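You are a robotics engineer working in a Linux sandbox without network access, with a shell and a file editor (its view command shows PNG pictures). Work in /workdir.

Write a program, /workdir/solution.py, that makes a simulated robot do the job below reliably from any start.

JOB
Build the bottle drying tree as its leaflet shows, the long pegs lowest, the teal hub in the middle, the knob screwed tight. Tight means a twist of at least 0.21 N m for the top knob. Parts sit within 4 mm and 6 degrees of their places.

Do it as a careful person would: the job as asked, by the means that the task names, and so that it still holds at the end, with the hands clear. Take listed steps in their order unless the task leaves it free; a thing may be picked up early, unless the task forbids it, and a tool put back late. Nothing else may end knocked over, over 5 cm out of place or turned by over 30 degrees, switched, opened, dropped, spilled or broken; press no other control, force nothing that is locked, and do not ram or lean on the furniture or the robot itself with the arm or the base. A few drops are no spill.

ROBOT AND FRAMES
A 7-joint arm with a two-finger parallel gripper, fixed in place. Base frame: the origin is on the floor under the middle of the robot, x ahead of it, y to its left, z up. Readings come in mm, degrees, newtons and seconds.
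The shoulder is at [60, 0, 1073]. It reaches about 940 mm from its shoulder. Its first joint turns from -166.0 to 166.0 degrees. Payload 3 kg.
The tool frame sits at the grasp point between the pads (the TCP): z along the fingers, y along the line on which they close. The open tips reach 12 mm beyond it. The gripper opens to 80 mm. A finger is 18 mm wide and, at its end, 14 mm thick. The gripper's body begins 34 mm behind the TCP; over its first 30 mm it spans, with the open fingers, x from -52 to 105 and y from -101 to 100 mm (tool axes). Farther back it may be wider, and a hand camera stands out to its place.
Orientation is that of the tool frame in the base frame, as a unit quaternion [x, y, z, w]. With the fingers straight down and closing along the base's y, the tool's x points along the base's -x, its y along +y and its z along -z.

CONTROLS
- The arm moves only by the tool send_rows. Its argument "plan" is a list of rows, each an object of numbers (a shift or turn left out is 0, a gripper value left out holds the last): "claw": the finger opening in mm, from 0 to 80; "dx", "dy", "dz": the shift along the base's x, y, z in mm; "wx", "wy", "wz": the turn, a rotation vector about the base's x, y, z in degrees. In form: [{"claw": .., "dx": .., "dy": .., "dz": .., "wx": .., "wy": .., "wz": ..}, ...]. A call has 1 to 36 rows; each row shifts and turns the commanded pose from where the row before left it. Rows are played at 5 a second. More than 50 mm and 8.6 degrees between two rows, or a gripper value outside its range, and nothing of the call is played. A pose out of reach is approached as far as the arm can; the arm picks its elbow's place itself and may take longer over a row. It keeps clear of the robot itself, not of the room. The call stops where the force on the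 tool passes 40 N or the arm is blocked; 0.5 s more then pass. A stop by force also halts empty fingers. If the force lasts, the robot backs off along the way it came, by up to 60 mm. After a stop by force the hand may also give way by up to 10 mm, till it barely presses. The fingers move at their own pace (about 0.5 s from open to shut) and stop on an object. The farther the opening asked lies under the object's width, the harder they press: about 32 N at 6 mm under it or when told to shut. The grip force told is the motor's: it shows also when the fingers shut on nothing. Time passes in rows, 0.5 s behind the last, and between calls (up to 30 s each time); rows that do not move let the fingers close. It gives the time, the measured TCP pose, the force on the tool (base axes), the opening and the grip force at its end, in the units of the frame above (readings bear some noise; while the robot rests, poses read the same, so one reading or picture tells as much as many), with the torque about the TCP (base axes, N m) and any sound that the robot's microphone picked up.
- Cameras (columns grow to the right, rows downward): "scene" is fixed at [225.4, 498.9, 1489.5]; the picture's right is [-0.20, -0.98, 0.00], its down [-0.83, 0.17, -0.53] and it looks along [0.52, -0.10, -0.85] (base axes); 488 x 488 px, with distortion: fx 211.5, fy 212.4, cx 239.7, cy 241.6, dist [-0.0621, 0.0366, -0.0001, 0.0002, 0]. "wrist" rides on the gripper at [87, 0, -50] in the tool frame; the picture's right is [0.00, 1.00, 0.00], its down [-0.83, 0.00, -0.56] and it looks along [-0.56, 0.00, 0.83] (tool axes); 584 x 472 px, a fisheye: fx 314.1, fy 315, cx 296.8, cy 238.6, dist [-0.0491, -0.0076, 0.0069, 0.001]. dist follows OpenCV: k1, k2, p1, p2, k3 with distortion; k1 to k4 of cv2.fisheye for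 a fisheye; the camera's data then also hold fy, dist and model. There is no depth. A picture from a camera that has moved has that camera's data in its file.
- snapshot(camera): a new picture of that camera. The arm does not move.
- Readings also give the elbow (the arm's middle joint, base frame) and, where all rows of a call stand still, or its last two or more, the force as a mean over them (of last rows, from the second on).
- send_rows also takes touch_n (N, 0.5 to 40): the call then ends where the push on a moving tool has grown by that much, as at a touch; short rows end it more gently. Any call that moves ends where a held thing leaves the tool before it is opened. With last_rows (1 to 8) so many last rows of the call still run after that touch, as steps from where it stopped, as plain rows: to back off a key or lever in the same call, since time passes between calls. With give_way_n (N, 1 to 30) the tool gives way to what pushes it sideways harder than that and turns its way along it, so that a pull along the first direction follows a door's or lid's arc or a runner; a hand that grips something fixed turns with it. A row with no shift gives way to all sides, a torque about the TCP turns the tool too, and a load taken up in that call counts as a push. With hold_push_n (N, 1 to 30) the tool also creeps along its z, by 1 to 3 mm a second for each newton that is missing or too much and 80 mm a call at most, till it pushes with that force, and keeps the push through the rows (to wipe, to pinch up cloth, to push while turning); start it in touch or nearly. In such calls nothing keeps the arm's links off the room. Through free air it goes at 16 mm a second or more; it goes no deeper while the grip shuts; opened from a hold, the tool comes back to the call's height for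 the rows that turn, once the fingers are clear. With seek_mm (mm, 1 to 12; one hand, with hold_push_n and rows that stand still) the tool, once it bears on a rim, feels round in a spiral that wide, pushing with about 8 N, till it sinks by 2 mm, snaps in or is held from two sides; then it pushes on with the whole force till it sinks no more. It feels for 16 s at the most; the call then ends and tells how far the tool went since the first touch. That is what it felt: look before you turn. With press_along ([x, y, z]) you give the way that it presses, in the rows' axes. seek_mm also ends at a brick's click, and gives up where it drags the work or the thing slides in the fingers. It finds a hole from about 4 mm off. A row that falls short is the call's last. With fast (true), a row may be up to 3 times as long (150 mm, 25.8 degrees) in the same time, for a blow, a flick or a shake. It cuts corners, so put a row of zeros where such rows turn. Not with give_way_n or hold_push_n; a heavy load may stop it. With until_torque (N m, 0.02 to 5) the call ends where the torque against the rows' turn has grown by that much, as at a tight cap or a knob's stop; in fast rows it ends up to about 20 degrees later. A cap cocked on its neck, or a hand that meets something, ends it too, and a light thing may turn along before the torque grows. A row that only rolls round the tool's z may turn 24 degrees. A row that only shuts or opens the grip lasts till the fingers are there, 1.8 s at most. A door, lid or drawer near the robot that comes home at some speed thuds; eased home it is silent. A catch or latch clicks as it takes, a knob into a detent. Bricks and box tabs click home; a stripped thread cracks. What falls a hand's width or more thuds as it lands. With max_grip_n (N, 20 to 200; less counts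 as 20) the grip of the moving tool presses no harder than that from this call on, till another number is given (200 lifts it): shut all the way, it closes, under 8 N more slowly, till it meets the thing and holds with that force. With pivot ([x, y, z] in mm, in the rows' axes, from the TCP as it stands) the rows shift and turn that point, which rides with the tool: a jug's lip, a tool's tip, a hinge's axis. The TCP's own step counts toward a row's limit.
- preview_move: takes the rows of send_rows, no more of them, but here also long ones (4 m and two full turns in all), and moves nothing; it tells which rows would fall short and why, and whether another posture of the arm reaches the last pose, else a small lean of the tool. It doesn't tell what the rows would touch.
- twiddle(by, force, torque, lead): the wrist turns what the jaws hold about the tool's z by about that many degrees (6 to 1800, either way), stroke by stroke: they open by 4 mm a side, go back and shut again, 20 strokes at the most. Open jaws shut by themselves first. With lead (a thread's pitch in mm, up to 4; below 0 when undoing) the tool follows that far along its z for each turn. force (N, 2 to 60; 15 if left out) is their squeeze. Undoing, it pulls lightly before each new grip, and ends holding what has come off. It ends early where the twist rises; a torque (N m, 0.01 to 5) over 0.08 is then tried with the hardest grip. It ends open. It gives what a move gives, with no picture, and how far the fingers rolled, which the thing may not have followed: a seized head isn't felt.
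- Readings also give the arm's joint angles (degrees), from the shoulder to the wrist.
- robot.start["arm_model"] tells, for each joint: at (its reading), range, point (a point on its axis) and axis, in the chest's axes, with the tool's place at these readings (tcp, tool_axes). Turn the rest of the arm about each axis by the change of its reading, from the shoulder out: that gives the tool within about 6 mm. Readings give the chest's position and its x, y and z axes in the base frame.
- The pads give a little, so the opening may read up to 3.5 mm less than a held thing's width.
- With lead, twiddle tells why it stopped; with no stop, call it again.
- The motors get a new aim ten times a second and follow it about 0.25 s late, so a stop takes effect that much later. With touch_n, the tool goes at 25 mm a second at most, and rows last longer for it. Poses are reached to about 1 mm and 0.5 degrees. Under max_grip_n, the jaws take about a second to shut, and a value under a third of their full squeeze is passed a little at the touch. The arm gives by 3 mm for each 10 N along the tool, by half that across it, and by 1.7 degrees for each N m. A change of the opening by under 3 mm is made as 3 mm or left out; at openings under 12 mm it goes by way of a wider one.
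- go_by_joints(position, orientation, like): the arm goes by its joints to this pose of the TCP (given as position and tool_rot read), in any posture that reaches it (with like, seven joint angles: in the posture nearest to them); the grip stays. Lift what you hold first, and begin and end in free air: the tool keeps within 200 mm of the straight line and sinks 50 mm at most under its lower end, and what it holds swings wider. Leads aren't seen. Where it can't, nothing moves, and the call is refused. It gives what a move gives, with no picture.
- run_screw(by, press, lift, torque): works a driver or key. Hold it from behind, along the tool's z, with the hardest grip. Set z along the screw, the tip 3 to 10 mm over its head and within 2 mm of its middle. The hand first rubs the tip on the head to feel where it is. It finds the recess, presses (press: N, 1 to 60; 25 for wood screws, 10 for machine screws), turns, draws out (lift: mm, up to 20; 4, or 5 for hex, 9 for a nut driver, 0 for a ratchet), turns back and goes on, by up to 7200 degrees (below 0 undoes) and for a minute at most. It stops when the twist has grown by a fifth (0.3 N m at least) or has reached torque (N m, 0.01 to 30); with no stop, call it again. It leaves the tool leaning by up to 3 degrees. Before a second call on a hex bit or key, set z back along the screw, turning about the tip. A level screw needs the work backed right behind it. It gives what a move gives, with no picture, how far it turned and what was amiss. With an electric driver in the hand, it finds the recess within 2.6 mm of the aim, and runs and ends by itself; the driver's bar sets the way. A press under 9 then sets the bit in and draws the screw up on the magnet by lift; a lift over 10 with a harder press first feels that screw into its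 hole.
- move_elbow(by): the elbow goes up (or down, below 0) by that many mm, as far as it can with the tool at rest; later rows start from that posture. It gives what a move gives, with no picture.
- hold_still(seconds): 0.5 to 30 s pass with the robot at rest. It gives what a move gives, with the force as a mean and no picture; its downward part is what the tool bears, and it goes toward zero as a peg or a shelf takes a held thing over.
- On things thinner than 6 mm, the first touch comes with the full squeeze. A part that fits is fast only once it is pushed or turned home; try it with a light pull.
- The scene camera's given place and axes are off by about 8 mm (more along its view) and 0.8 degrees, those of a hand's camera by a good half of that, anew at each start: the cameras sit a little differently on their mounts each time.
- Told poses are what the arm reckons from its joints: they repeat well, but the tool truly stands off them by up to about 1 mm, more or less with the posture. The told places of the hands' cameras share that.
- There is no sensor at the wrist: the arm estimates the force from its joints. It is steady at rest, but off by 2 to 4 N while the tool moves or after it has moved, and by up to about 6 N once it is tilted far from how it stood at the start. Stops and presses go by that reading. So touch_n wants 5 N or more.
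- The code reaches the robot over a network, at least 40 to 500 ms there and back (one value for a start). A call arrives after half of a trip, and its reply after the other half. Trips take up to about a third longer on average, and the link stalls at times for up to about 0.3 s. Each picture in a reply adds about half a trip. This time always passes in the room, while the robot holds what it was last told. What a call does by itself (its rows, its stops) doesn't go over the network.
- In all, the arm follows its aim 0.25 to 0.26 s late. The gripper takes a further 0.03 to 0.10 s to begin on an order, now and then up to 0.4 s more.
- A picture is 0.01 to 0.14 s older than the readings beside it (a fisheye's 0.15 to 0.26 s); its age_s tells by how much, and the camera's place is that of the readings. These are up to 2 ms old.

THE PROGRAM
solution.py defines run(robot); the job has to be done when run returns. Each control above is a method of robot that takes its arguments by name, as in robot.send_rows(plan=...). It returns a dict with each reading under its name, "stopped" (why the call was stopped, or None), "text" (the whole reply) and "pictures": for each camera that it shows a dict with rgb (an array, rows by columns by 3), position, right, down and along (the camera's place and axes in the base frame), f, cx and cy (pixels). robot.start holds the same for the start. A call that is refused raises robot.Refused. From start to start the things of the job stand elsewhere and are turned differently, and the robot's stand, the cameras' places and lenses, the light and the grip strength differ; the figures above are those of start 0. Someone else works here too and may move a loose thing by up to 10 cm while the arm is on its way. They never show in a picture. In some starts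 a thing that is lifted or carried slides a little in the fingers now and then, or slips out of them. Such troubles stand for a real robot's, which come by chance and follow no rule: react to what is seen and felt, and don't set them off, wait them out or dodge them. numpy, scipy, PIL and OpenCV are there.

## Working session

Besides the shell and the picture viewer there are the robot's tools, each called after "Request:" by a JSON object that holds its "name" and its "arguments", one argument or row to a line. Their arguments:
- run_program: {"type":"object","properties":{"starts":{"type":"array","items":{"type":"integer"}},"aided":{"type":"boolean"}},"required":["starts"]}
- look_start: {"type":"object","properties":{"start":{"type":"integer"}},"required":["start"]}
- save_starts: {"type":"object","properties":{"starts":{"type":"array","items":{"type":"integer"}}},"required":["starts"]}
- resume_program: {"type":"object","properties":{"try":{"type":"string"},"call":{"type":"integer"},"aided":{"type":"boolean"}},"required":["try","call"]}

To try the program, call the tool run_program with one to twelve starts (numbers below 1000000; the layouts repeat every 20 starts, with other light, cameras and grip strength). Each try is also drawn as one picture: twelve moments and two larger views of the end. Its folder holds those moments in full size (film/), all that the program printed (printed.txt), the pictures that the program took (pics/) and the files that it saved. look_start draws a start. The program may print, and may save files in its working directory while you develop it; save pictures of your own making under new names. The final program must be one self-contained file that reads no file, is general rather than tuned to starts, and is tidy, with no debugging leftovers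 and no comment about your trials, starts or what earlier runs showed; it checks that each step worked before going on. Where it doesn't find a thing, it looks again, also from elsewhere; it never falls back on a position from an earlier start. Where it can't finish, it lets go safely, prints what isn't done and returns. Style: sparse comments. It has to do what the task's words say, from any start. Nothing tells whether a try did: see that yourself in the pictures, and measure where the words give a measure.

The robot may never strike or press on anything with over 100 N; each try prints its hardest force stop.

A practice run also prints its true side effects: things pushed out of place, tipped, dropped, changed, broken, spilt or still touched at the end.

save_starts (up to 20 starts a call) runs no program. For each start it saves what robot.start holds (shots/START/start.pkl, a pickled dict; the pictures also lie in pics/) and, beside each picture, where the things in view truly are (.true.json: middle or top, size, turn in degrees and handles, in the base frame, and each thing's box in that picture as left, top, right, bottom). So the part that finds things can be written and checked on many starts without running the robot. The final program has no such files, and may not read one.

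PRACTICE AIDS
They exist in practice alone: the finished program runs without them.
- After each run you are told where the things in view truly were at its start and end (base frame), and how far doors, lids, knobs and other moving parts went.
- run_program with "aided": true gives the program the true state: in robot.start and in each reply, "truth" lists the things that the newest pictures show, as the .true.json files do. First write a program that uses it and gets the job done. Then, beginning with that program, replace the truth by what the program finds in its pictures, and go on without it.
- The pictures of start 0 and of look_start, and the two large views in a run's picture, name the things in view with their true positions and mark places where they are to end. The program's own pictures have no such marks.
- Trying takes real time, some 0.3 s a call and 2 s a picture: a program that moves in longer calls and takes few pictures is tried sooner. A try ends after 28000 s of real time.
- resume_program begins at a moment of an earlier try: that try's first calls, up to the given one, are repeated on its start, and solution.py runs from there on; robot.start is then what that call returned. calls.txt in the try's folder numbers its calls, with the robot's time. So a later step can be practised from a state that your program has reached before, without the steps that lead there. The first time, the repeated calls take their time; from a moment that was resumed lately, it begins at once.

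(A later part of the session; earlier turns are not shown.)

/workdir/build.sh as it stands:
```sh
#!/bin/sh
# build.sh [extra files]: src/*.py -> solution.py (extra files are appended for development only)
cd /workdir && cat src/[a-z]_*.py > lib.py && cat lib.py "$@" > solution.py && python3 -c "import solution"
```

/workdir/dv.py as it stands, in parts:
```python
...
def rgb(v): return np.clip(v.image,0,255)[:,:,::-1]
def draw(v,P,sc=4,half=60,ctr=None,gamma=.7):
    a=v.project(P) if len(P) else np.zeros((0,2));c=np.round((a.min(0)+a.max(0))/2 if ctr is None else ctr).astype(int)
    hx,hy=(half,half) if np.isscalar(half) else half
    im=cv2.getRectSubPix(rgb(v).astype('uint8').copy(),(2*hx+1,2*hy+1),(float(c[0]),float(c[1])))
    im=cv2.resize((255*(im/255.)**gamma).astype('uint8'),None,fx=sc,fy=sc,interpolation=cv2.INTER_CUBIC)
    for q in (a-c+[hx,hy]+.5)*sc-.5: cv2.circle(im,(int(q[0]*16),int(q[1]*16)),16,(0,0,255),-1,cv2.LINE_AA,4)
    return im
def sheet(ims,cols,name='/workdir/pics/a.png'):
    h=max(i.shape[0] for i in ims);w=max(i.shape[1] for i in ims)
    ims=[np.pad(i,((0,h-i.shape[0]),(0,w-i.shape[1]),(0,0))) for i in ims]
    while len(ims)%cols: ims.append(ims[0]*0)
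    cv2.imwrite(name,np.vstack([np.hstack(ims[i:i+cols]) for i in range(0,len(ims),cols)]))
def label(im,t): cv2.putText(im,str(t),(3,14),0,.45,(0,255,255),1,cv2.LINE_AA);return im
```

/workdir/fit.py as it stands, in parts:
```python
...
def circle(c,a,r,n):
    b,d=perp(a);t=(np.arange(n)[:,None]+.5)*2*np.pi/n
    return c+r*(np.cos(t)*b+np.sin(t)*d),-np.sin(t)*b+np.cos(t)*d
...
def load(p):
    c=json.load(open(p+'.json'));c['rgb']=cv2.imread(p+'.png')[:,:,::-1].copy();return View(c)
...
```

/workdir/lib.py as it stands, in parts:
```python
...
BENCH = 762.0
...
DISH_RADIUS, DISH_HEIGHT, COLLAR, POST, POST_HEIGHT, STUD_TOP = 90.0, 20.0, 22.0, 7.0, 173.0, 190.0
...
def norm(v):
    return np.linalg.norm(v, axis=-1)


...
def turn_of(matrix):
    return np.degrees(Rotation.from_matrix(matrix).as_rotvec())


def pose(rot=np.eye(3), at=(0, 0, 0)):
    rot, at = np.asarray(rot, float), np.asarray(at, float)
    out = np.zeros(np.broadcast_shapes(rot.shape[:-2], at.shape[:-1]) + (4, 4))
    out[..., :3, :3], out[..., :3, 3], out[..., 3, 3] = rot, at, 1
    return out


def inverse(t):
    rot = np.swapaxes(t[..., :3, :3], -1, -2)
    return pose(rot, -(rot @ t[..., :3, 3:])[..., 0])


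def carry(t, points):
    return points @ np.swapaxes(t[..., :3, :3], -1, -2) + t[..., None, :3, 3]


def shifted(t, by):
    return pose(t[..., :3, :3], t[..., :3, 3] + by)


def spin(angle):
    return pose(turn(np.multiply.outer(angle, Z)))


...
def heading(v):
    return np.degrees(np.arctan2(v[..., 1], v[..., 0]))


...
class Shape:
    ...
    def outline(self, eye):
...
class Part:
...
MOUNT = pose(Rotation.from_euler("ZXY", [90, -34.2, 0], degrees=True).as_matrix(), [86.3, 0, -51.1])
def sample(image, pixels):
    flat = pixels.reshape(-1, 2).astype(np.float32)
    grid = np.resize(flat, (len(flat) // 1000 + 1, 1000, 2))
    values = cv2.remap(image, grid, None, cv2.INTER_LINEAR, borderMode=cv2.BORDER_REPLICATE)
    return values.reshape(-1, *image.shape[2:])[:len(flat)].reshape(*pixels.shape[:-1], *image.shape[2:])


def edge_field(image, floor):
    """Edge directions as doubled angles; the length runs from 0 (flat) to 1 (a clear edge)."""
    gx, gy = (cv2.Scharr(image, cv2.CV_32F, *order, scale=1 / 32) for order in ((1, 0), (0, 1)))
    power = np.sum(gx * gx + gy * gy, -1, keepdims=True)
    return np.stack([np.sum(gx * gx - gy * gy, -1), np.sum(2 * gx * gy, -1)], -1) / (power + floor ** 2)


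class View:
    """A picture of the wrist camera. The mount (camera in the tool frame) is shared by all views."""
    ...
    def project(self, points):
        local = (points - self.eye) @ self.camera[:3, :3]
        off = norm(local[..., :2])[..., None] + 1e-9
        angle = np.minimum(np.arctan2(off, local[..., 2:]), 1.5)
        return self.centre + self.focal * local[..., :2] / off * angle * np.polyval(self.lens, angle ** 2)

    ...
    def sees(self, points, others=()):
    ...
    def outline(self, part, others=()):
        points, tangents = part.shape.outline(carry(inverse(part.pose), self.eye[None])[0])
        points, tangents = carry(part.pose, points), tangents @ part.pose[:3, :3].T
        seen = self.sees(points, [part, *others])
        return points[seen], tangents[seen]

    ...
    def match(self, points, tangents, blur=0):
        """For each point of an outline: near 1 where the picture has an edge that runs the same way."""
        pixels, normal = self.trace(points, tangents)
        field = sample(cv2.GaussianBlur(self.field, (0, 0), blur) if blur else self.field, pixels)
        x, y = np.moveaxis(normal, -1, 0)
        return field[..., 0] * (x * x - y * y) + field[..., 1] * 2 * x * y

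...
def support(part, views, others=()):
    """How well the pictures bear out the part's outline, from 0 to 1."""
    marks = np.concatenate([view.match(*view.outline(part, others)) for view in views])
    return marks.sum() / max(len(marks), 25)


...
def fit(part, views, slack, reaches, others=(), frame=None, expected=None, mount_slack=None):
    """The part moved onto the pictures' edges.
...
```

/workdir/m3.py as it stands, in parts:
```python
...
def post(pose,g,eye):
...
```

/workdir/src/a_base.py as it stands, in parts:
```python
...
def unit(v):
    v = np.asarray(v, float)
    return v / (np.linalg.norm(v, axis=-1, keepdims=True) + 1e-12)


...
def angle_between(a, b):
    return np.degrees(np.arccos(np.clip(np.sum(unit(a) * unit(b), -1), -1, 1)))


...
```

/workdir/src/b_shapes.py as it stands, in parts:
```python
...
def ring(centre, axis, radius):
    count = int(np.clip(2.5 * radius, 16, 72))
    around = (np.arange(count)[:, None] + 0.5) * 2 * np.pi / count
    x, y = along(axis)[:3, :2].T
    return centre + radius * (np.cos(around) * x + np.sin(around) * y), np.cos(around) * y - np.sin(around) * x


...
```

Request:
{"name": "run_program", "arguments": {
  "starts": [21,22,24,27,28,31,32,35,37,38],
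  "aided": true
}}

```text
start 21: the program ran to its end; ended at 33 s after 22 calls; force stops 0; side effects: none; picture: runs/013_start21/film.png
truly, at the start (base frame, mm): long peg middle [152.0, 746.0, 824.0], turned -45.0 degrees; long peg middle [184.0, 714.0, 824.0], turned -45.0 degrees; long peg middle [184.0, 778.0, 824.0], turned -45.0 degrees; long peg middle [216.0, 746.0, 824.0], turned -45.0 degrees; peg hub middle [311.0, 714.0, 788.0], turned -45.0 degrees; short peg middle [513.0, 315.0, 807.0], turned -45.0 degrees; short peg middle [544.0, 283.0, 807.0], turned -45.0 degrees; short peg middle [544.0, 346.0, 807.0], turned -45.0 degrees; short peg middle [576.0, 315.0, 807.0], turned -45.0 degrees; peg hub middle [446.0, 349.0, 788.0], turned -60.0 degrees; short peg middle [576.0, 378.0, 807.0], turned -45.0 degrees; short peg middle [608.0, 346.0, 807.0], turned -45.0 degrees; short peg middle [608.0, 410.0, 807.0], turned -45.0 degrees; short peg middle [640.0, 378.0, 807.0], turned -45.0 degrees; peg hub middle [209.0, 598.0, 788.0], turned -45.0 degrees; top knob middle [544.0, 515.0, 773.0], turned 165.0 degrees
truly, at the end (base frame, mm): long peg middle [152.0, 746.0, 824.0], turned -45.0 degrees; long peg middle [184.0, 714.0, 824.0], turned -45.0 degrees; long peg middle [184.0, 778.0, 824.0], turned -45.0 degrees; long peg middle [216.0, 746.0, 824.0], turned -45.0 degrees; peg hub middle [311.0, 714.0, 788.0], turned -45.0 degrees; short peg middle [513.0, 315.0, 807.0], turned -45.0 degrees; short peg middle [544.0, 283.0, 807.0], turned -45.0 degrees; short peg middle [544.0, 346.0, 807.0], turned -45.0 degrees; short peg middle [576.0, 315.0, 807.0], turned -45.0 degrees; peg hub middle [446.0, 349.0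, 788.0], turned -60.0 degrees; short peg middle [576.0, 378.0, 807.0], turned -45.0 degrees; short peg middle [608.0, 346.0, 807.0], turned -45.0 degrees; short peg middle [608.0, 410.0, 807.0], turned -45.0 degrees; short peg middle [640.0, 378.0, 807.0], turned -45.0 degrees; peg hub middle [209.0, 598.0, 788.0], turned -45.0 degrees; top knob middle [544.0, 515.0, 773.0], turned 165.0 degrees
32.4 32 [np.float64(8.5), np.float64(12.3), np.float64(5.5), np.float64(10.7), np.float64(19.9), np.float64(15.3), np.float64(21.8), np.float64(19.5), np.float64(12.0), np.float64(4.4)]

start 22: the program ran to its end; ended at 43 s after 25 calls; force stops 0; side effects: none; picture: runs/013_start22/film.png
truly, at the start (base frame, mm): long peg middle [152.0, 675.0, 824.0], turned -45.0 degrees; long peg middle [184.0, 643.0, 824.0], turned -45.0 degrees; long peg middle [184.0, 707.0, 824.0], turned -45.0 degrees; long peg middle [216.0, 675.0, 824.0], turned -45.0 degrees; peg hub middle [311.0, 643.0, 788.0], turned -45.0 degrees; short peg middle [513.0, 244.0, 807.0], turned -45.0 degrees; short peg middle [544.0, 212.0, 807.0], turned -45.0 degrees; short peg middle [544.0, 276.0, 807.0], turned -45.0 degrees; short peg middle [576.0, 244.0, 807.0], turned -45.0 degrees; peg hub middle [322.0, 359.0, 788.0], turned -140.0 degrees; short peg middle [576.0, 308.0, 807.0], turned -45.0 degrees; short peg middle [608.0, 276.0, 807.0], turned -45.0 degrees; short peg middle [608.0, 339.0, 807.0], turned -45.0 degrees; short peg middle [640.0, 308.0, 807.0], turned -45.0 degrees; peg hub middle [209.0, 527.0, 788.0], turned -45.0 degrees; top knob middle [528.0, 441.0, 773.0], turned 37.0 degrees
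truly, at the end (base frame, mm): long peg middle [152.0, 675.0, 824.0], turned -45.0 degrees; long peg middle [184.0, 643.0, 824.0], turned -45.0 degrees; long peg middle [184.0, 707.0, 824.0], turned -45.0 degrees; long peg middle [216.0, 675.0, 824.0], turned -45.0 degrees; peg hub middle [311.0, 643.0, 788.0], turned -45.0 degrees; short peg middle [513.0, 244.0, 807.0], turned -45.0 degrees; short peg middle [544.0, 212.0, 807.0], turned -45.0 degrees; short peg middle [544.0, 276.0, 807.0], turned -45.0 degrees; short peg middle [576.0, 244.0, 807.0], turned -45.0 degrees; peg hub middle [322.0, 359.0, 788.0], turned -140.0 degrees; short peg middle [576.0, 308.0, 807.0], turned -45.0 degrees; short peg middle [608.0, 276.0, 807.0], turned -45.0 degrees; short peg middle [608.0, 339.0, 807.0], turned -45.0 degrees; short peg middle [640.0, 308.0, 807.0], turned -45.0 degrees; peg hub middle [209.0, 527.0, 788.0], turned -45.0 degrees; top knob middle [528.0, 441.0, 773.0], turned 37.0 degrees
41.9 33 [np.float64(14.3), np.float64(15.5), np.float64(10.3), np.float64(17.0), np.float64(26.6), np.float64(23.7), np.float64(33.7), np.float64(29.2), np.float64(18.4), np.float64(9.4)]

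start 24: the program ran to its end; ended at 36 s after 24 calls; force stops 0; side effects: none; picture: runs/013_start24/film.png
truly, at the start (base frame, mm): long peg middle [222.0, 605.0, 824.0], turned -45.0 degrees; long peg middle [254.0, 573.0, 824.0], turned -45.0 degrees; long peg middle [254.0, 636.0, 824.0], turned -45.0 degrees; long peg middle [286.0, 605.0, 824.0], turned -45.0 degrees; peg hub middle [382.0, 573.0, 788.0], turned -45.0 degrees; short peg middle [583.0, 173.0, 807.0], turned -45.0 degrees; short peg middle [615.0, 142.0, 807.0], turned -45.0 degrees; short peg middle [615.0, 205.0, 807.0], turned -45.0 degrees; short peg middle [647.0, 173.0, 807.0], turned -45.0 degrees; peg hub middle [577.0, 84.0, 788.0], turned -133.0 degrees; short peg middle [647.0, 237.0, 807.0], turned -45.0 degrees; short peg middle [679.0, 205.0, 807.0], turned -45.0 degrees; short peg middle [679.0, 269.0, 807.0], turned -45.0 degrees; short peg middle [711.0, 237.0, 807.0], turned -45.0 degrees; peg hub middle [279.0, 456.0, 788.0], turned -45.0 degrees; top knob middle [648.0, 362.0, 773.0], turned 63.0 degrees
truly, at the end (base frame, mm): long peg middle [222.0, 605.0, 824.0], turned -45.0 degrees; long peg middle [254.0, 573.0, 824.0], turned -45.0 degrees; long peg middle [254.0, 636.0, 824.0], turned -45.0 degrees; long peg middle [286.0, 605.0, 824.0], turned -45.0 degrees; peg hub middle [382.0, 573.0, 788.0], turned -45.0 degrees; short peg middle [583.0, 173.0, 807.0], turned -45.0 degrees; short peg middle [615.0, 142.0, 807.0], turned -45.0 degrees; short peg middle [615.0, 205.0, 807.0], turned -45.0 degrees; short peg middle [647.0, 173.0, 807.0], turned -45.0 degrees; peg hub middle [577.0, 84.0, 788.0], turned -133.0 degrees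; short peg middle [647.0, 237.0, 807.0], turned -45.0 degrees; short peg middle [679.0, 205.0, 807.0], turned -45.0 degrees; short peg middle [679.0, 269.0, 807.0], turned -45.0 degrees; short peg middle [711.0, 237.0, 807.0], turned -45.0 degrees; peg hub middle [279.0, 456.0, 788.0], turned -45.0 degrees; top knob middle [648.0, 362.0, 773.0], turned 63.0 degrees
35.7 38 [np.float64(6.0), np.float64(9.6), np.float64(5.2), np.float64(12.1), np.float64(20.7), np.float64(18.3), np.float64(31.9), np.float64(24.0), np.float64(12.8), np.float64(4.8)]

start 27: the program ran to its end; ended at 31 s after 21 calls; force stops 0; side effects: none; picture: runs/013_start27/film.png
truly, at the start (base frame, mm): long peg middle [81.0, 605.0, 824.0], turned -45.0 degrees; long peg middle [113.0, 573.0, 824.0], turned -45.0 degrees; long peg middle [113.0, 636.0, 824.0], turned -45.0 degrees; long peg middle [145.0, 605.0, 824.0], turned -45.0 degrees; peg hub middle [261.0, 585.0, 788.0], turned 58.0 degrees; short peg middle [442.0, 173.0, 807.0], turned -45.0 degrees; short peg middle [474.0, 141.0, 807.0], turned -45.0 degrees; short peg middle [474.0, 205.0, 807.0], turned -45.0 degrees; short peg middle [506.0, 173.0, 807.0], turned -45.0 degrees; peg hub middle [287.0, 231.0, 788.0], turned 54.0 degrees; short peg middle [506.0, 237.0, 807.0], turned -45.0 degrees; short peg middle [537.0, 205.0, 807.0], turned -45.0 degrees; short peg middle [537.0, 269.0, 807.0], turned -45.0 degrees; short peg middle [569.0, 237.0, 807.0], turned -45.0 degrees; peg hub middle [138.0, 456.0, 788.0], turned -45.0 degrees; top knob middle [470.0, 329.0, 773.0], turned -45.0 degrees
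truly, at the end (base frame, mm): long peg middle [81.0, 605.0, 824.0], turned -45.0 degrees; long peg middle [113.0, 573.0, 824.0], turned -45.0 degrees; long peg middle [113.0, 636.0, 824.0], turned -45.0 degrees; long peg middle [145.0, 605.0, 824.0], turned -45.0 degrees; peg hub middle [261.0, 585.0, 788.0], turned 58.0 degrees; short peg middle [442.0, 173.0, 807.0], turned -45.0 degrees; short peg middle [474.0, 141.0, 807.0], turned -45.0 degrees; short peg middle [474.0, 205.0, 807.0], turned -45.0 degrees; short peg middle [506.0, 173.0, 807.0], turned -45.0 degrees; peg hub middle [287.0, 231.0, 788.0], turned 54.0 degrees; short peg middle [506.0, 237.0, 807.0], turned -45.0 degrees; short peg middle [537.0, 205.0, 807.0], turned -45.0 degrees; short peg middle [537.0, 269.0, 807.0], turned -45.0 degrees; short peg middle [569.0, 237.0, 807.0], turned -45.0 degrees; peg hub middle [138.0, 456.0, 788.0], turned -45.0 degrees; top knob middle [470.0, 329.0, 773.0], turned -45.0 degrees
31.2 31 [np.float64(-5.3), np.float64(-11.5), np.float64(-9.9), np.float64(-11.2), np.float64(-5.9), np.float64(-5.4), np.float64(13.9), np.float64(2.3), np.float64(-10.1), np.float64(-24.2)]

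start 28: the program ran to its end; ended at 38 s after 21 calls; force stops 0; side effects: none; picture: runs/013_start28/film.png
truly, at the start (base frame, mm): long peg middle [258.0, 640.0, 824.0], turned -45.0 degrees; long peg middle [290.0, 608.0, 824.0], turned -45.0 degrees; long peg middle [290.0, 672.0, 824.0], turned -45.0 degrees; long peg middle [322.0, 640.0, 824.0], turned -45.0 degrees; peg hub middle [444.0, 624.0, 788.0], turned -59.0 degrees; short peg middle [619.0, 209.0, 807.0], turned -45.0 degrees; short peg middle [651.0, 177.0, 807.0], turned -45.0 degrees; short peg middle [651.0, 240.0, 807.0], turned -45.0 degrees; short peg middle [682.0, 209.0, 807.0], turned -45.0 degrees; peg hub middle [618.0, 341.0, 788.0], turned -86.0 degrees; short peg middle [682.0, 272.0, 807.0], turned -45.0 degrees; short peg middle [714.0, 240.0, 807.0], turned -45.0 degrees; short peg middle [714.0, 304.0, 807.0], turned -45.0 degrees; short peg middle [746.0, 272.0, 807.0], turned -45.0 degrees; peg hub middle [315.0, 491.0, 788.0], turned -45.0 degrees; top knob middle [676.0, 397.0, 773.0], turned 126.0 degrees
truly, at the end (base frame, mm): long peg middle [258.0, 640.0, 824.0], turned -45.0 degrees; long peg middle [290.0, 608.0, 824.0], turned -45.0 degrees; long peg middle [290.0, 672.0, 824.0], turned -45.0 degrees; long peg middle [322.0, 640.0, 824.0], turned -45.0 degrees; peg hub middle [444.0, 624.0, 788.0], turned -59.0 degrees; short peg middle [619.0, 209.0, 807.0], turned -45.0 degrees; short peg middle [651.0, 177.0, 807.0], turned -45.0 degrees; short peg middle [651.0, 240.0, 807.0], turned -45.0 degrees; short peg middle [682.0, 209.0, 807.0], turned -45.0 degrees; peg hub middle [618.0, 341.0, 788.0], turned -86.0 degrees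; short peg middle [682.0, 272.0, 807.0], turned -45.0 degrees; short peg middle [714.0, 240.0, 807.0], turned -45.0 degrees; short peg middle [714.0, 304.0, 807.0], turned -45.0 degrees; short peg middle [746.0, 272.0, 807.0], turned -45.0 degrees; peg hub middle [315.0, 491.0, 788.0], turned -45.0 degrees; top knob middle [676.0, 397.0, 773.0], turned 126.0 degrees
36.8 31 [np.float64(-1.6), np.float64(0.9), np.float64(-7.1), np.float64(1.9), np.float64(11.0), np.float64(6.5), np.float64(15.1), np.float64(9.3), np.float64(0.7), np.float64(-5.5)]

start 31: the program ran to its end; ended at 45 s after 22 calls; force stops 0; side effects: none; picture: runs/013_start31/film.png
truly, at the start (base frame, mm): long peg middle [329.0, 640.0, 824.0], turned -45.0 degrees; long peg middle [360.0, 608.0, 824.0], turned -45.0 degrees; long peg middle [360.0, 672.0, 824.0], turned -45.0 degrees; long peg middle [392.0, 640.0, 824.0], turned -45.0 degrees; peg hub middle [488.0, 608.0, 788.0], turned -45.0 degrees; short peg middle [689.0, 209.0, 807.0], turned -45.0 degrees; short peg middle [721.0, 177.0, 807.0], turned -45.0 degrees; short peg middle [721.0, 241.0, 807.0], turned -45.0 degrees; short peg middle [753.0, 209.0, 807.0], turned -45.0 degrees; peg hub middle [684.0, 302.0, 788.0], turned -51.0 degrees; short peg middle [753.0, 273.0, 807.0], turned -45.0 degrees; short peg middle [785.0, 241.0, 807.0], turned -45.0 degrees; short peg middle [785.0, 304.0, 807.0], turned -45.0 degrees; short peg middle [817.0, 273.0, 807.0], turned -45.0 degrees; peg hub middle [353.0, 446.0, 788.0], turned 99.0 degrees; top knob middle [741.0, 401.0, 773.0], turned 27.0 degrees
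truly, at the end (base frame, mm): long peg middle [329.0, 640.0, 824.0], turned -45.0 degrees; long peg middle [360.0, 608.0, 824.0], turned -45.0 degrees; long peg middle [360.0, 672.0, 824.0], turned -45.0 degrees; long peg middle [392.0, 640.0, 824.0], turned -45.0 degrees; peg hub middle [488.0, 608.0, 788.0], turned -45.0 degrees; short peg middle [689.0, 209.0, 807.0], turned -45.0 degrees; short peg middle [721.0, 177.0, 807.0], turned -45.0 degrees; short peg middle [721.0, 241.0, 807.0], turned -45.0 degrees; short peg middle [753.0, 209.0, 807.0], turned -45.0 degrees; peg hub middle [684.0, 302.0, 788.0], turned -51.0 degrees; short peg middle [753.0, 273.0, 807.0], turned -45.0 degrees; short peg middle [785.0, 241.0, 807.0], turned -45.0 degrees; short peg middle [785.0, 304.0, 807.0], turned -45.0 degrees; short peg middle [817.0, 273.0, 807.0], turned -45.0 degrees; peg hub middle [353.0, 446.0, 788.0], turned 99.0 degrees; top knob middle [741.0, 401.0, 773.0], turned 27.0 degrees
43.7 42 [np.float64(-16.8), np.float64(-17.7), np.float64(-24.8), np.float64(-3.1), np.float64(5.5), np.float64(-0.5), np.float64(10.0), np.float64(4.9), np.float64(-5.5), np.float64(-9.5)]

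start 32: the program ran to its end; ended at 40 s after 26 calls; force stops 0; side effects: none; picture: runs/013_start32/film.png
truly, at the start (base frame, mm): long peg middle [222.0, 675.0, 824.0], turned -45.0 degrees; long peg middle [254.0, 644.0, 824.0], turned -45.0 degrees; long peg middle [254.0, 707.0, 824.0], turned -45.0 degrees; long peg middle [286.0, 675.0, 824.0], turned -45.0 degrees; peg hub middle [382.0, 644.0, 788.0], turned -45.0 degrees; short peg middle [583.0, 244.0, 807.0], turned -45.0 degrees; short peg middle [615.0, 212.0, 807.0], turned -45.0 degrees; short peg middle [615.0, 276.0, 807.0], turned -45.0 degrees; short peg middle [647.0, 244.0, 807.0], turned -45.0 degrees; peg hub middle [444.0, 275.0, 788.0], turned -33.0 degrees; short peg middle [647.0, 308.0, 807.0], turned -45.0 degrees; short peg middle [679.0, 276.0, 807.0], turned -45.0 degrees; short peg middle [679.0, 340.0, 807.0], turned -45.0 degrees; short peg middle [711.0, 308.0, 807.0], turned -45.0 degrees; peg hub middle [253.0, 474.0, 788.0], turned -154.0 degrees; top knob middle [632.0, 437.0, 773.0], turned -42.0 degrees
truly, at the end (base frame, mm): long peg middle [222.0, 675.0, 824.0], turned -45.0 degrees; long peg middle [254.0, 644.0, 824.0], turned -45.0 degrees; long peg middle [254.0, 707.0, 824.0], turned -45.0 degrees; long peg middle [286.0, 675.0, 824.0], turned -45.0 degrees; peg hub middle [382.0, 644.0, 788.0], turned -45.0 degrees; short peg middle [583.0, 244.0, 807.0], turned -45.0 degrees; short peg middle [615.0, 212.0, 807.0], turned -45.0 degrees; short peg middle [615.0, 276.0, 807.0], turned -45.0 degrees; short peg middle [647.0, 244.0, 807.0], turned -45.0 degrees; peg hub middle [444.0, 275.0, 788.0], turned -33.0 degrees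; short peg middle [647.0, 308.0, 807.0], turned -45.0 degrees; short peg middle [679.0, 276.0, 807.0], turned -45.0 degrees; short peg middle [679.0, 340.0, 807.0], turned -45.0 degrees; short peg middle [711.0, 308.0, 807.0], turned -45.0 degrees; peg hub middle [253.0, 474.0, 788.0], turned -154.0 degrees; top knob middle [632.0, 437.0, 773.0], turned -42.0 degrees
40.0 42 [np.float64(15.8), np.float64(24.1), np.float64(16.3), np.float64(21.7), np.float64(32.5), np.float64(16.1), np.float64(26.0), np.float64(21.2), np.float64(12.4), np.float64(5.2)]

start 35: the program ran to its end; ended at 32 s after 22 calls; force stops 0; side effects: none; picture: runs/013_start35/film.png
truly, at the start (base frame, mm): long peg middle [222.0, 746.0, 824.0], turned -45.0 degrees; long peg middle [254.0, 714.0, 824.0], turned -45.0 degrees; long peg middle [254.0, 778.0, 824.0], turned -45.0 degrees; long peg middle [286.0, 746.0, 824.0], turned -45.0 degrees; peg hub middle [382.0, 714.0, 788.0], turned -45.0 degrees; short peg middle [583.0, 315.0, 807.0], turned -45.0 degrees; short peg middle [615.0, 283.0, 807.0], turned -45.0 degrees; short peg middle [615.0, 347.0, 807.0], turned -45.0 degrees; short peg middle [647.0, 315.0, 807.0], turned -45.0 degrees; peg hub middle [479.0, 320.0, 788.0], turned -91.0 degrees; short peg middle [647.0, 379.0, 807.0], turned -45.0 degrees; short peg middle [679.0, 347.0, 807.0], turned -45.0 degrees; short peg middle [679.0, 410.0, 807.0], turned -45.0 degrees; short peg middle [710.0, 379.0, 807.0], turned -45.0 degrees; peg hub middle [251.0, 538.0, 788.0], turned 81.0 degrees; top knob middle [652.0, 499.0, 773.0], turned -71.0 degrees
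truly, at the end (base frame, mm): long peg middle [222.0, 746.0, 824.0], turned -45.0 degrees; long peg middle [254.0, 714.0, 824.0], turned -45.0 degrees; long peg middle [254.0, 778.0, 824.0], turned -45.0 degrees; long peg middle [286.0, 746.0, 824.0], turned -45.0 degrees; peg hub middle [382.0, 714.0, 788.0], turned -45.0 degrees; short peg middle [583.0, 315.0, 807.0], turned -45.0 degrees; short peg middle [615.0, 283.0, 807.0], turned -45.0 degrees; short peg middle [615.0, 347.0, 807.0], turned -45.0 degrees; short peg middle [647.0, 315.0, 807.0], turned -45.0 degrees; peg hub middle [479.0, 320.0, 788.0], turned -91.0 degrees; short peg middle [647.0, 379.0, 807.0], turned -45.0 degrees; short peg middle [679.0, 347.0, 807.0], turned -45.0 degrees; short peg middle [679.0, 410.0, 807.0], turned -45.0 degrees; short peg middle [710.0, 379.0, 807.0], turned -45.0 degrees; peg hub middle [251.0, 538.0, 788.0], turned 81.0 degrees; top knob middle [652.0, 499.0, 773.0], turned -71.0 degrees
32.3 37 [np.float64(-11.4), np.float64(-16.3), np.float64(-23.5), np.float64(2.6), np.float64(11.0), np.float64(5.5), np.float64(10.9), np.float64(7.9), np.float64(1.7), np.float64(-7.2)]

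start 37: the program ran to its end; ended at 33 s after 25 calls; force stops 0; side effects: none; picture: runs/013_start37/film.png
truly, at the start (base frame, mm): long peg middle [258.0, 640.0, 824.0], turned -45.0 degrees; long peg middle [290.0, 608.0, 824.0], turned -45.0 degrees; long peg middle [290.0, 672.0, 824.0], turned -45.0 degrees; long peg middle [322.0, 640.0, 824.0], turned -45.0 degrees; peg hub middle [417.0, 608.0, 788.0], turned -45.0 degrees; short peg middle [619.0, 209.0, 807.0], turned -45.0 degrees; short peg middle [651.0, 177.0, 807.0], turned -45.0 degrees; short peg middle [651.0, 240.0, 807.0], turned -45.0 degrees; short peg middle [682.0, 209.0, 807.0], turned -45.0 degrees; peg hub middle [466.0, 320.0, 788.0], turned 149.0 degrees; short peg middle [682.0, 272.0, 807.0], turned -45.0 degrees; short peg middle [714.0, 240.0, 807.0], turned -45.0 degrees; short peg middle [714.0, 304.0, 807.0], turned -45.0 degrees; short peg middle [746.0, 272.0, 807.0], turned -45.0 degrees; peg hub middle [301.0, 457.0, 788.0], turned 169.0 degrees; top knob middle [680.0, 431.0, 773.0], turned 67.0 degrees
truly, at the end (base frame, mm): long peg middle [258.0, 640.0, 824.0], turned -45.0 degrees; long peg middle [290.0, 608.0, 824.0], turned -45.0 degrees; long peg middle [290.0, 672.0, 824.0], turned -45.0 degrees; long peg middle [322.0, 640.0, 824.0], turned -45.0 degrees; peg hub middle [417.0, 608.0, 788.0], turned -45.0 degrees; short peg middle [619.0, 209.0, 807.0], turned -45.0 degrees; short peg middle [651.0, 177.0, 807.0], turned -45.0 degrees; short peg middle [651.0, 240.0, 807.0], turned -45.0 degrees; short peg middle [682.0, 209.0, 807.0], turned -45.0 degrees; peg hub middle [466.0, 320.0, 788.0], turned 149.0 degrees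; short peg middle [682.0, 272.0, 807.0], turned -45.0 degrees; short peg middle [714.0, 240.0, 807.0], turned -45.0 degrees; short peg middle [714.0, 304.0, 807.0], turned -45.0 degrees; short peg middle [746.0, 272.0, 807.0], turned -45.0 degrees; peg hub middle [301.0, 457.0, 788.0], turned 169.0 degrees; top knob middle [680.0, 431.0, 773.0], turned 67.0 degrees
33.0 33 [np.float64(11.3), np.float64(16.2), np.float64(9.0), np.float64(15.8), np.float64(25.8), np.float64(21.5), np.float64(31.6), np.float64(26.0), np.float64(16.7), np.float64(9.8)]

start 38: the program ran to its end; ended at 36 s after 27 calls; force stops 0; side effects: none; picture: runs/013_start38/film.png
truly, at the start (base frame, mm): long peg middle [187.0, 711.0, 824.0], turned -45.0 degrees; long peg middle [219.0, 679.0, 824.0], turned -45.0 degrees; long peg middle [219.0, 743.0, 824.0], turned -45.0 degrees; long peg middle [251.0, 711.0, 824.0], turned -45.0 degrees; peg hub middle [346.0, 679.0, 788.0], turned -45.0 degrees; short peg middle [548.0, 280.0, 807.0], turned -45.0 degrees; short peg middle [580.0, 248.0, 807.0], turned -45.0 degrees; short peg middle [580.0, 311.0, 807.0], turned -45.0 degrees; short peg middle [612.0, 280.0, 807.0], turned -45.0 degrees; peg hub middle [665.0, 207.0, 788.0], turned -116.0 degrees; short peg middle [612.0, 343.0, 807.0], turned -45.0 degrees; short peg middle [643.0, 311.0, 807.0], turned -45.0 degrees; short peg middle [643.0, 375.0, 807.0], turned -45.0 degrees; short peg middle [675.0, 343.0, 807.0], turned -45.0 degrees; peg hub middle [222.0, 511.0, 788.0], turned 142.0 degrees; top knob middle [618.0, 491.0, 773.0], turned -31.0 degrees
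truly, at the end (base frame, mm): long peg middle [187.0, 711.0, 824.0], turned -45.0 degrees; long peg middle [219.0, 679.0, 824.0], turned -45.0 degrees; long peg middle [219.0, 743.0, 824.0], turned -45.0 degrees; long peg middle [251.0, 711.0, 824.0], turned -45.0 degrees; peg hub middle [346.0, 679.0, 788.0], turned -45.0 degrees; short peg middle [548.0, 280.0, 807.0], turned -45.0 degrees; short peg middle [580.0, 248.0, 807.0], turned -45.0 degrees; short peg middle [580.0, 311.0, 807.0], turned -45.0 degrees; short peg middle [612.0, 280.0, 807.0], turned -45.0 degrees; peg hub middle [665.0, 207.0, 788.0], turned -116.0 degrees; short peg middle [612.0, 343.0, 807.0], turned -45.0 degrees; short peg middle [643.0, 311.0, 807.0], turned -45.0 degrees; short peg middle [643.0, 375.0, 807.0], turned -45.0 degrees; short peg middle [675.0, 343.0, 807.0], turned -45.0 degrees; peg hub middle [222.0, 511.0, 788.0], turned 142.0 degrees; top knob middle [618.0, 491.0, 773.0], turned -31.0 degrees
36.4 36 [np.float64(18.8), np.float64(25.6), np.float64(17.2), np.float64(22.4), np.float64(33.4), np.float64(20.6), np.float64(28.0), np.float64(24.9), np.float64(16.5), np.float64(8.9)]
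```

```bash
cd /workdir
cat >> dv.py <<'EOF'
def surveys():
    for f in sorted(glob.glob('/workdir/runs/01[23]_*/log.pkl')):
        D,L=pickle.load(open(f,'rb'));M=MOUNT.copy();T={}
        for l in L:
            for t in l[3]: T[(t['name'],tuple(np.round(np.array(t['centre'])/8)))]=t
        yield f.split('/')[-2],D,[View(l[2],l[0],l[1],M) for l in L if 'fy' in l[2] and l[2]['rgb'].shape[1]==584],list(T.values())
EOF
cat > t3.py <<'EOF'
from dv import *
S=list(surveys());print([len(s[2]) for s in S],[round(s[2][0].grain,4) for s in S])
sheet([label(cv2.resize(rgb(s[2][0]).astype('uint8'),None,fx=.7,fy=.7),s[0]) for s in S]+[cv2.resize(rgb(v).astype('uint8'),None,fx=.7,fy=.7) for v in S[7][2][1:9]],5)
EOF
python3 t3.py
```

```text
[10, 10, 10, 10, 10, 10, 10, 10, 10, 10, 10, 10] [np.float32(0.0072), np.float32(0.0154), np.float32(0.0131), np.float32(0.0107), np.float32(0.0088), np.float32(0.01), np.float32(0.0086), np.float32(0.0122), np.float32(0.0093), np.float32(0.0093), np.float32(0.0092), np.float32(0.0074)]
```

View /workdir/pics/a.png

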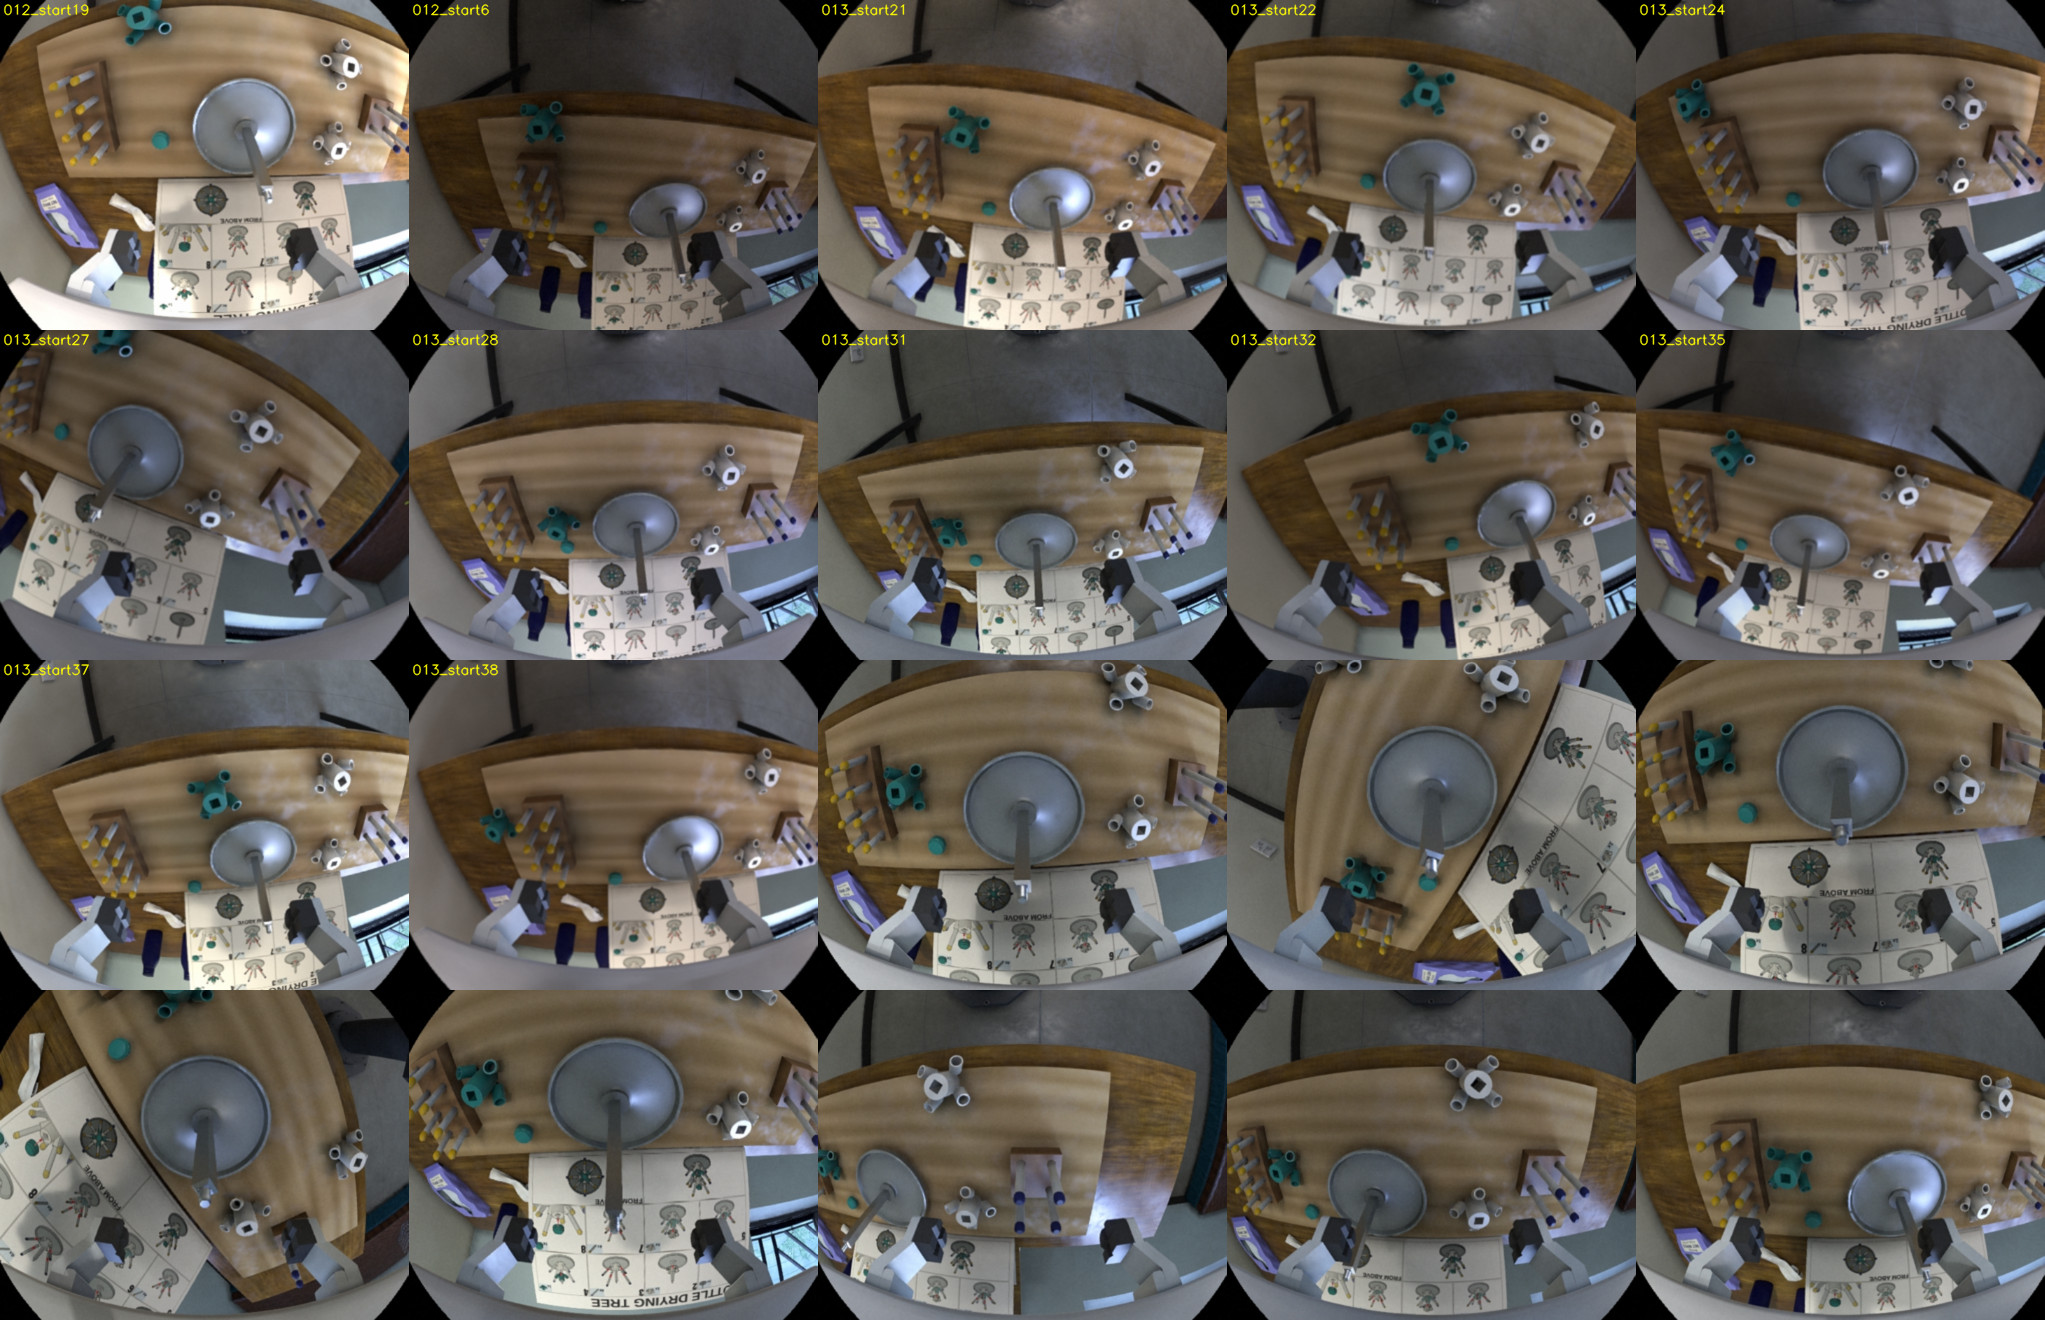

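```bash
cd /workdir && cat > src/e_finding.py <<'EOF'


# ---------------------------------------------------------------- finding things

STANDING = [6, 6, 0.4, 0.1, 0.1, 8]


def level_grid(middle, half_size, height, cell):
    steps = np.arange(-half_size, half_size, cell)
    x, y = np.meshgrid(middle[0] + steps, middle[1] + steps)
    return np.dstack([x, y, np.full_like(x, height)])


def peaks(score, grid, count, spacing):
    score, found = score.copy(), []
    while len(found) < count and score.max() > 0:
        best = np.unravel_index(score.argmax(), score.shape)
        found.append((grid[best], score[best]))
        score[norm(grid - grid[best]) < spacing] = 0
    return found


def seen_on(view, grid):
    coarse = grid[::4, ::4]
    seen = view.sees(coarse.reshape(-1, 3)).reshape(coarse.shape[:2])
    return cv2.resize(seen.astype(np.float32), grid.shape[1::-1], interpolation=cv2.INTER_NEAREST)


def ring_score(views, grid, radius, width):
    """How much each place of a level grid looks like the middle of a circle."""
    cell = norm(grid[0, 1] - grid[0, 0])
    x, y = np.moveaxis(level_grid((0, 0), cell * (int((radius + 3 * width) / cell) + 0.5), 0, cell), -1, 0)[:2] + cell / 2
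    band = np.exp(-0.5 * ((np.hypot(x, y) - radius) / width) ** 2)
    band, double = band / band.sum(), 2 * np.arctan2(y, x)
    total, weight = 0, 0.4
    for view in views:
        seen = seen_on(view, grid) * np.minimum(1, (330 / norm(grid - view.eye)) ** 2)
        field = edge_field(sample(view.logs, view.project(grid)), 2.5 * view.grain) * seen[..., None]
        total = total + sum(cv2.filter2D(field[..., i], -1, band * f(double)) for i, f in enumerate((np.cos, np.sin)))
        weight = weight + cv2.filter2D(seen, -1, band)
    return total / weight


def best_of(kind, places, views, others=(), blur=1.2):
    """Among poses that lie close together, the one whose outline suits the pictures best."""
    score, first = np.zeros(len(places)), Part(kind, places[len(places) // 2])
    moves = places @ inverse(first.pose)
    for view in views:
        points, tangents = view.outline(first, others)
        if len(points):
            score += view.match(carry(moves, points), tangents @ np.swapaxes(moves[:, :3, :3], 1, 2), blur).sum(1)
    return Part(kind, places[score.argmax()]), score.max()


def round_about(place, reach, step):
    steps = np.arange(-reach, reach + 0.01, step)
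    return shifted(place, np.array([[x, y, 0] for x in steps for y in steps]))


def standing(kind, at, views, others=(), yaws=(0,), reach=4):
    """An upright part near this spot."""
    tries = [best_of(kind, round_about(shifted(spin(yaw), at), reach, reach / 2), views, others) for yaw in yaws]
    return fit(max(tries, key=lambda pair: pair[1])[0], views, STANDING, (4, 3, 2, 2), others)


def find_dish(view, middle):
    grid = level_grid(middle, 420, BENCH + DISH_HEIGHT, 2)
    for at, score in peaks(ring_score([view], grid, DISH_RADIUS - 2, 2.5), grid, 1, 50):
        if score > 0.15:
            return Part("dish", pose(at=at - DISH_HEIGHT * Z))
    return None


def calibrate(dish, views):
    """Corrects the camera's mount and the dish's pose together, from views all round the post."""
    mount, results = views[0].mount, []
    for yaw in range(0, 90, 30):
        mount[:] = MOUNT
        found = Part("dish", shifted(spin(yaw), dish.at))
        for reaches, slack in (((14, 12, 10, 8, 6), [10, 10, 0.5, 0.02, 0.02, 30]), ((5, 4, 3, 3, 2, 2), STANDING)):
            found = fit(Part("dish", shifted(spin(heading(found.pose[:3, 0])), found.at * [1, 1, 0] + BENCH * Z)),
                        views, slack, reaches, mount_slack=[4, 4, 4, 0.6, 0.6, 0.6])
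        results.append((support(found, views), found, mount.copy()))
    quality, found, mount[:] = max(results, key=lambda result: result[0])
    return found, quality
EOF
cat src/[a-z]_*.py > lib.py
cat > t4.py <<'EOF'
from dv import *
out={}
for name,D,V,T in surveys():
    t=time.time();g=level_grid([450,450],420,782,2);pk=peaks(ring_score([V[0]],g,88,2.5),g,2,50);d=find_dish(V[0],[450,450]);t1=time.time()
    f,q=calibrate(d,V[1:6]);c=inverse(MOUNT)@V[0].mount
    print(name,(d.at-D)[:2],'%.2f %.2f'%(pk[0][1],pk[1][1]),'|',f.at-D,'%.1f'%(heading(f.pose[:3,0])%90),'q %.2f'%q,c[:3,3],turn_of(c[:3,:3]),'%.1f %.1f'%(t1-t,time.time()-t1))
    out[name]=(f.pose,V[0].mount.copy())
pickle.dump(out,open('cal.pkl','wb'))
EOF
python3 t4.py
```

```text
012_start19 [0.75 2.  ] 0.54 0.21 | [-0.12 -0.    0.25] 45.1 q 0.78 [-2.63 -2.17 -6.81] [-0.14 -0.11  0.52] 0.1 0.4
012_start6 [  0.   -10.25] 0.40 0.17 | [0.16 0.09 0.22] 44.7 q 0.71 [ 5.87 -1.3   5.11] [-0.95 -0.11  0.38] 0.1 0.4
013_start21 [-3. -3.] 0.45 0.18 | [-0.81 -1.12 -0.31] 43.9 q 0.74 [-0.17 -1.65  1.71] [-0.25 -0.14  0.  ] 0.1 0.4
013_start22 [-3. -2.] 0.48 0.20 | [ 0.12 -0.36  0.16] 44.5 q 0.72 [-3.19 -2.16 -2.18] [-0.37  0.35  0.13] 0.1 0.4
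013_start24 [-7.   -9.75] 0.51 0.22 | [ 0.4  -1.37  0.45] 45.8 q 0.76 [-0.21  3.16 10.5 ] [-0.61  0.16  0.04] 0.1 0.4
013_start27 [-4.   -3.75] 0.51 0.21 | [ 0.03 -0.68  0.35] 44.4 q 0.75 [-1.15  3.98 -2.16] [-0.06 -0.2   0.72] 0.1 0.4
013_start28 [ 3. -1.] 0.46 0.20 | [-0.22 -0.42  0.37] 45.7 q 0.76 [-0.85 -7.13 -3.83] [-0.46  0.49  0.35] 0.1 0.4
013_start31 [ 0.75 -7.  ] 0.42 0.18 | [-0.43 -0.46 -0.08] 45.3 q 0.76 [-0.04  0.36 -0.13] [-0.    0.71 -0.59] 0.1 0.4
013_start32 [-1.   -8.25] 0.45 0.21 | [ 1.09 -0.19  0.34] 45.3 q 0.76 [ 0.76 -1.37  1.46] [-0.51  0.47  0.24] 0.1 0.4
013_start35 [-5.  1.] 0.44 0.23 | [-0.14  0.47  0.09] 45.2 q 0.75 [-0.74 -3.38 -4.77] [-0.28 -0.26  0.14] 0.1 0.4
013_start37 [1. 1.] 0.45 0.19 | [-0.44 -0.28 -0.12] 44.7 q 0.76 [ 0.62 -4.79  3.  ] [-0.25 -0.04 -0.27] 0.1 0.4
013_start38 [-4. -8.] 0.45 0.21 | [ 0.35 -0.86  0.35] 44.7 q 0.76 [-4.    2.49 -6.99] [-0.52  0.17 -0.47] 0.1 0.4
```

```bash
cd /workdir && cat > t5.py <<'EOF'
from dv import *
cal=pickle.load(open('cal.pkl','rb'))
import matplotlib;matplotlib.use('Agg');import matplotlib.pyplot as plt
EOF
python3 -c "import matplotlib" 2>&1 | tail -1
cat > t5.py <<'EOF'
from dv import *
cal=pickle.load(open('cal.pkl','rb'));A={}
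for name,D,V,T in surveys():
    V[0].mount[:]=cal[name][1]
    for v in V[1:]:
        g=level_grid(D-[70,70,0],330,762,8).reshape(-1,3);o=g-D;g=g[(abs(o@unit([1,-1,0]))<380)&(abs(o@unit([1,1,0])+50)<140)];g=g[v.sees(g)]
        lin=lambda P:(lambda c:c[:,[0,2]]-c[:,[1]])(np.log(sample(v.image,v.project(P))+6))
        ref=np.median(lin(g),0);A.setdefault('ref',[]).append(ref);A.setdefault('board',[]).extend(lin(g)[::20]-ref)
        for t in T:
            c=np.array(t['centre']);n=t['name']
            if 'hub' in n: n='teal' if t['size'][0]<80 else 'white';P=ring(c+26*Z,Z,14)[0][::6]
            elif 'knob' in n: P=c[None]+10*Z
            elif 'peg' in n: P=c[None]+(t['size'][2]/2-6)*Z
            else: continue
            P=P[v.sees(P)]
            if len(P): A.setdefault(n,[]).append(np.median(lin(P),0)-ref)
for k,a in A.items(): print(k,len(a),np.percentile(a,[1,10,50,90,99],axis=0).T.tolist().__repr__()[:0],*np.percentile(a,[1,10,50,90,99],axis=0).T)
EOF
python3 t5.py
```

```text
ModuleNotFoundError: No module named 'matplotlib'
ref 108  [0.11 0.12 0.15 0.2  0.21] [-0.28 -0.26 -0.21 -0.18 -0.15]
board 14875  [-0.85 -0.2  -0.    0.05  0.15] [-0.24 -0.09  0.    0.27  0.42]
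long peg 198  [-0.28 -0.23 -0.19 -0.15 -0.13] [0.75 0.87 0.95 1.01 1.05]
white 190  [-0.21 -0.18 -0.15 -0.14 -0.13] [0.2  0.22 0.26 0.33 0.38]
short peg 554  [0.   0.03 0.06 0.08 0.09] [-1.55 -1.27 -0.88 -0.63 -0.38]
teal 80  [-1.02 -0.99 -0.88 -0.77 -0.52] [0.19 0.2  0.22 0.28 0.32]
top knob 106  [-1.08 -1.05 -0.98 -0.9  -0.81] [0.14 0.17 0.2  0.23 0.28]
```

```bash
cd /workdir && cat > t6.py <<'EOF'
from dv import *
cal=pickle.load(open('cal.pkl','rb'));L=[]
for name,D,V,T in surveys():
    V[0].mount[:]=cal[name][1];c=[np.array(t['centre']) for t in T if 'knob' in t['name']][0]
    for v in V[1:]:
        if v.sees(c[None])[0]: L.append((angle_between(v.eye-c,Z),norm(v.eye-c),v,c))
L=[l for l in L if l[1]<330];L.sort(key=lambda l:-np.sin(np.radians(l[0]))/l[1]**1.5)
ims=[]
for a,d,v,c in L[:6]:
    ims.append(label(draw(v,np.zeros((0,3)),7,22,v.project(c),.6),'%.0f %.0f'%(a,d)))
for a,d,v,c in L[:6]:
    ims.append(draw(v,v.outline(Part('knob',pose(at=c-11*Z)))[0],7,22,v.project(c),.6))
sheet(ims,6)
EOF
python3 t6.py
```

```text
(no output)
```

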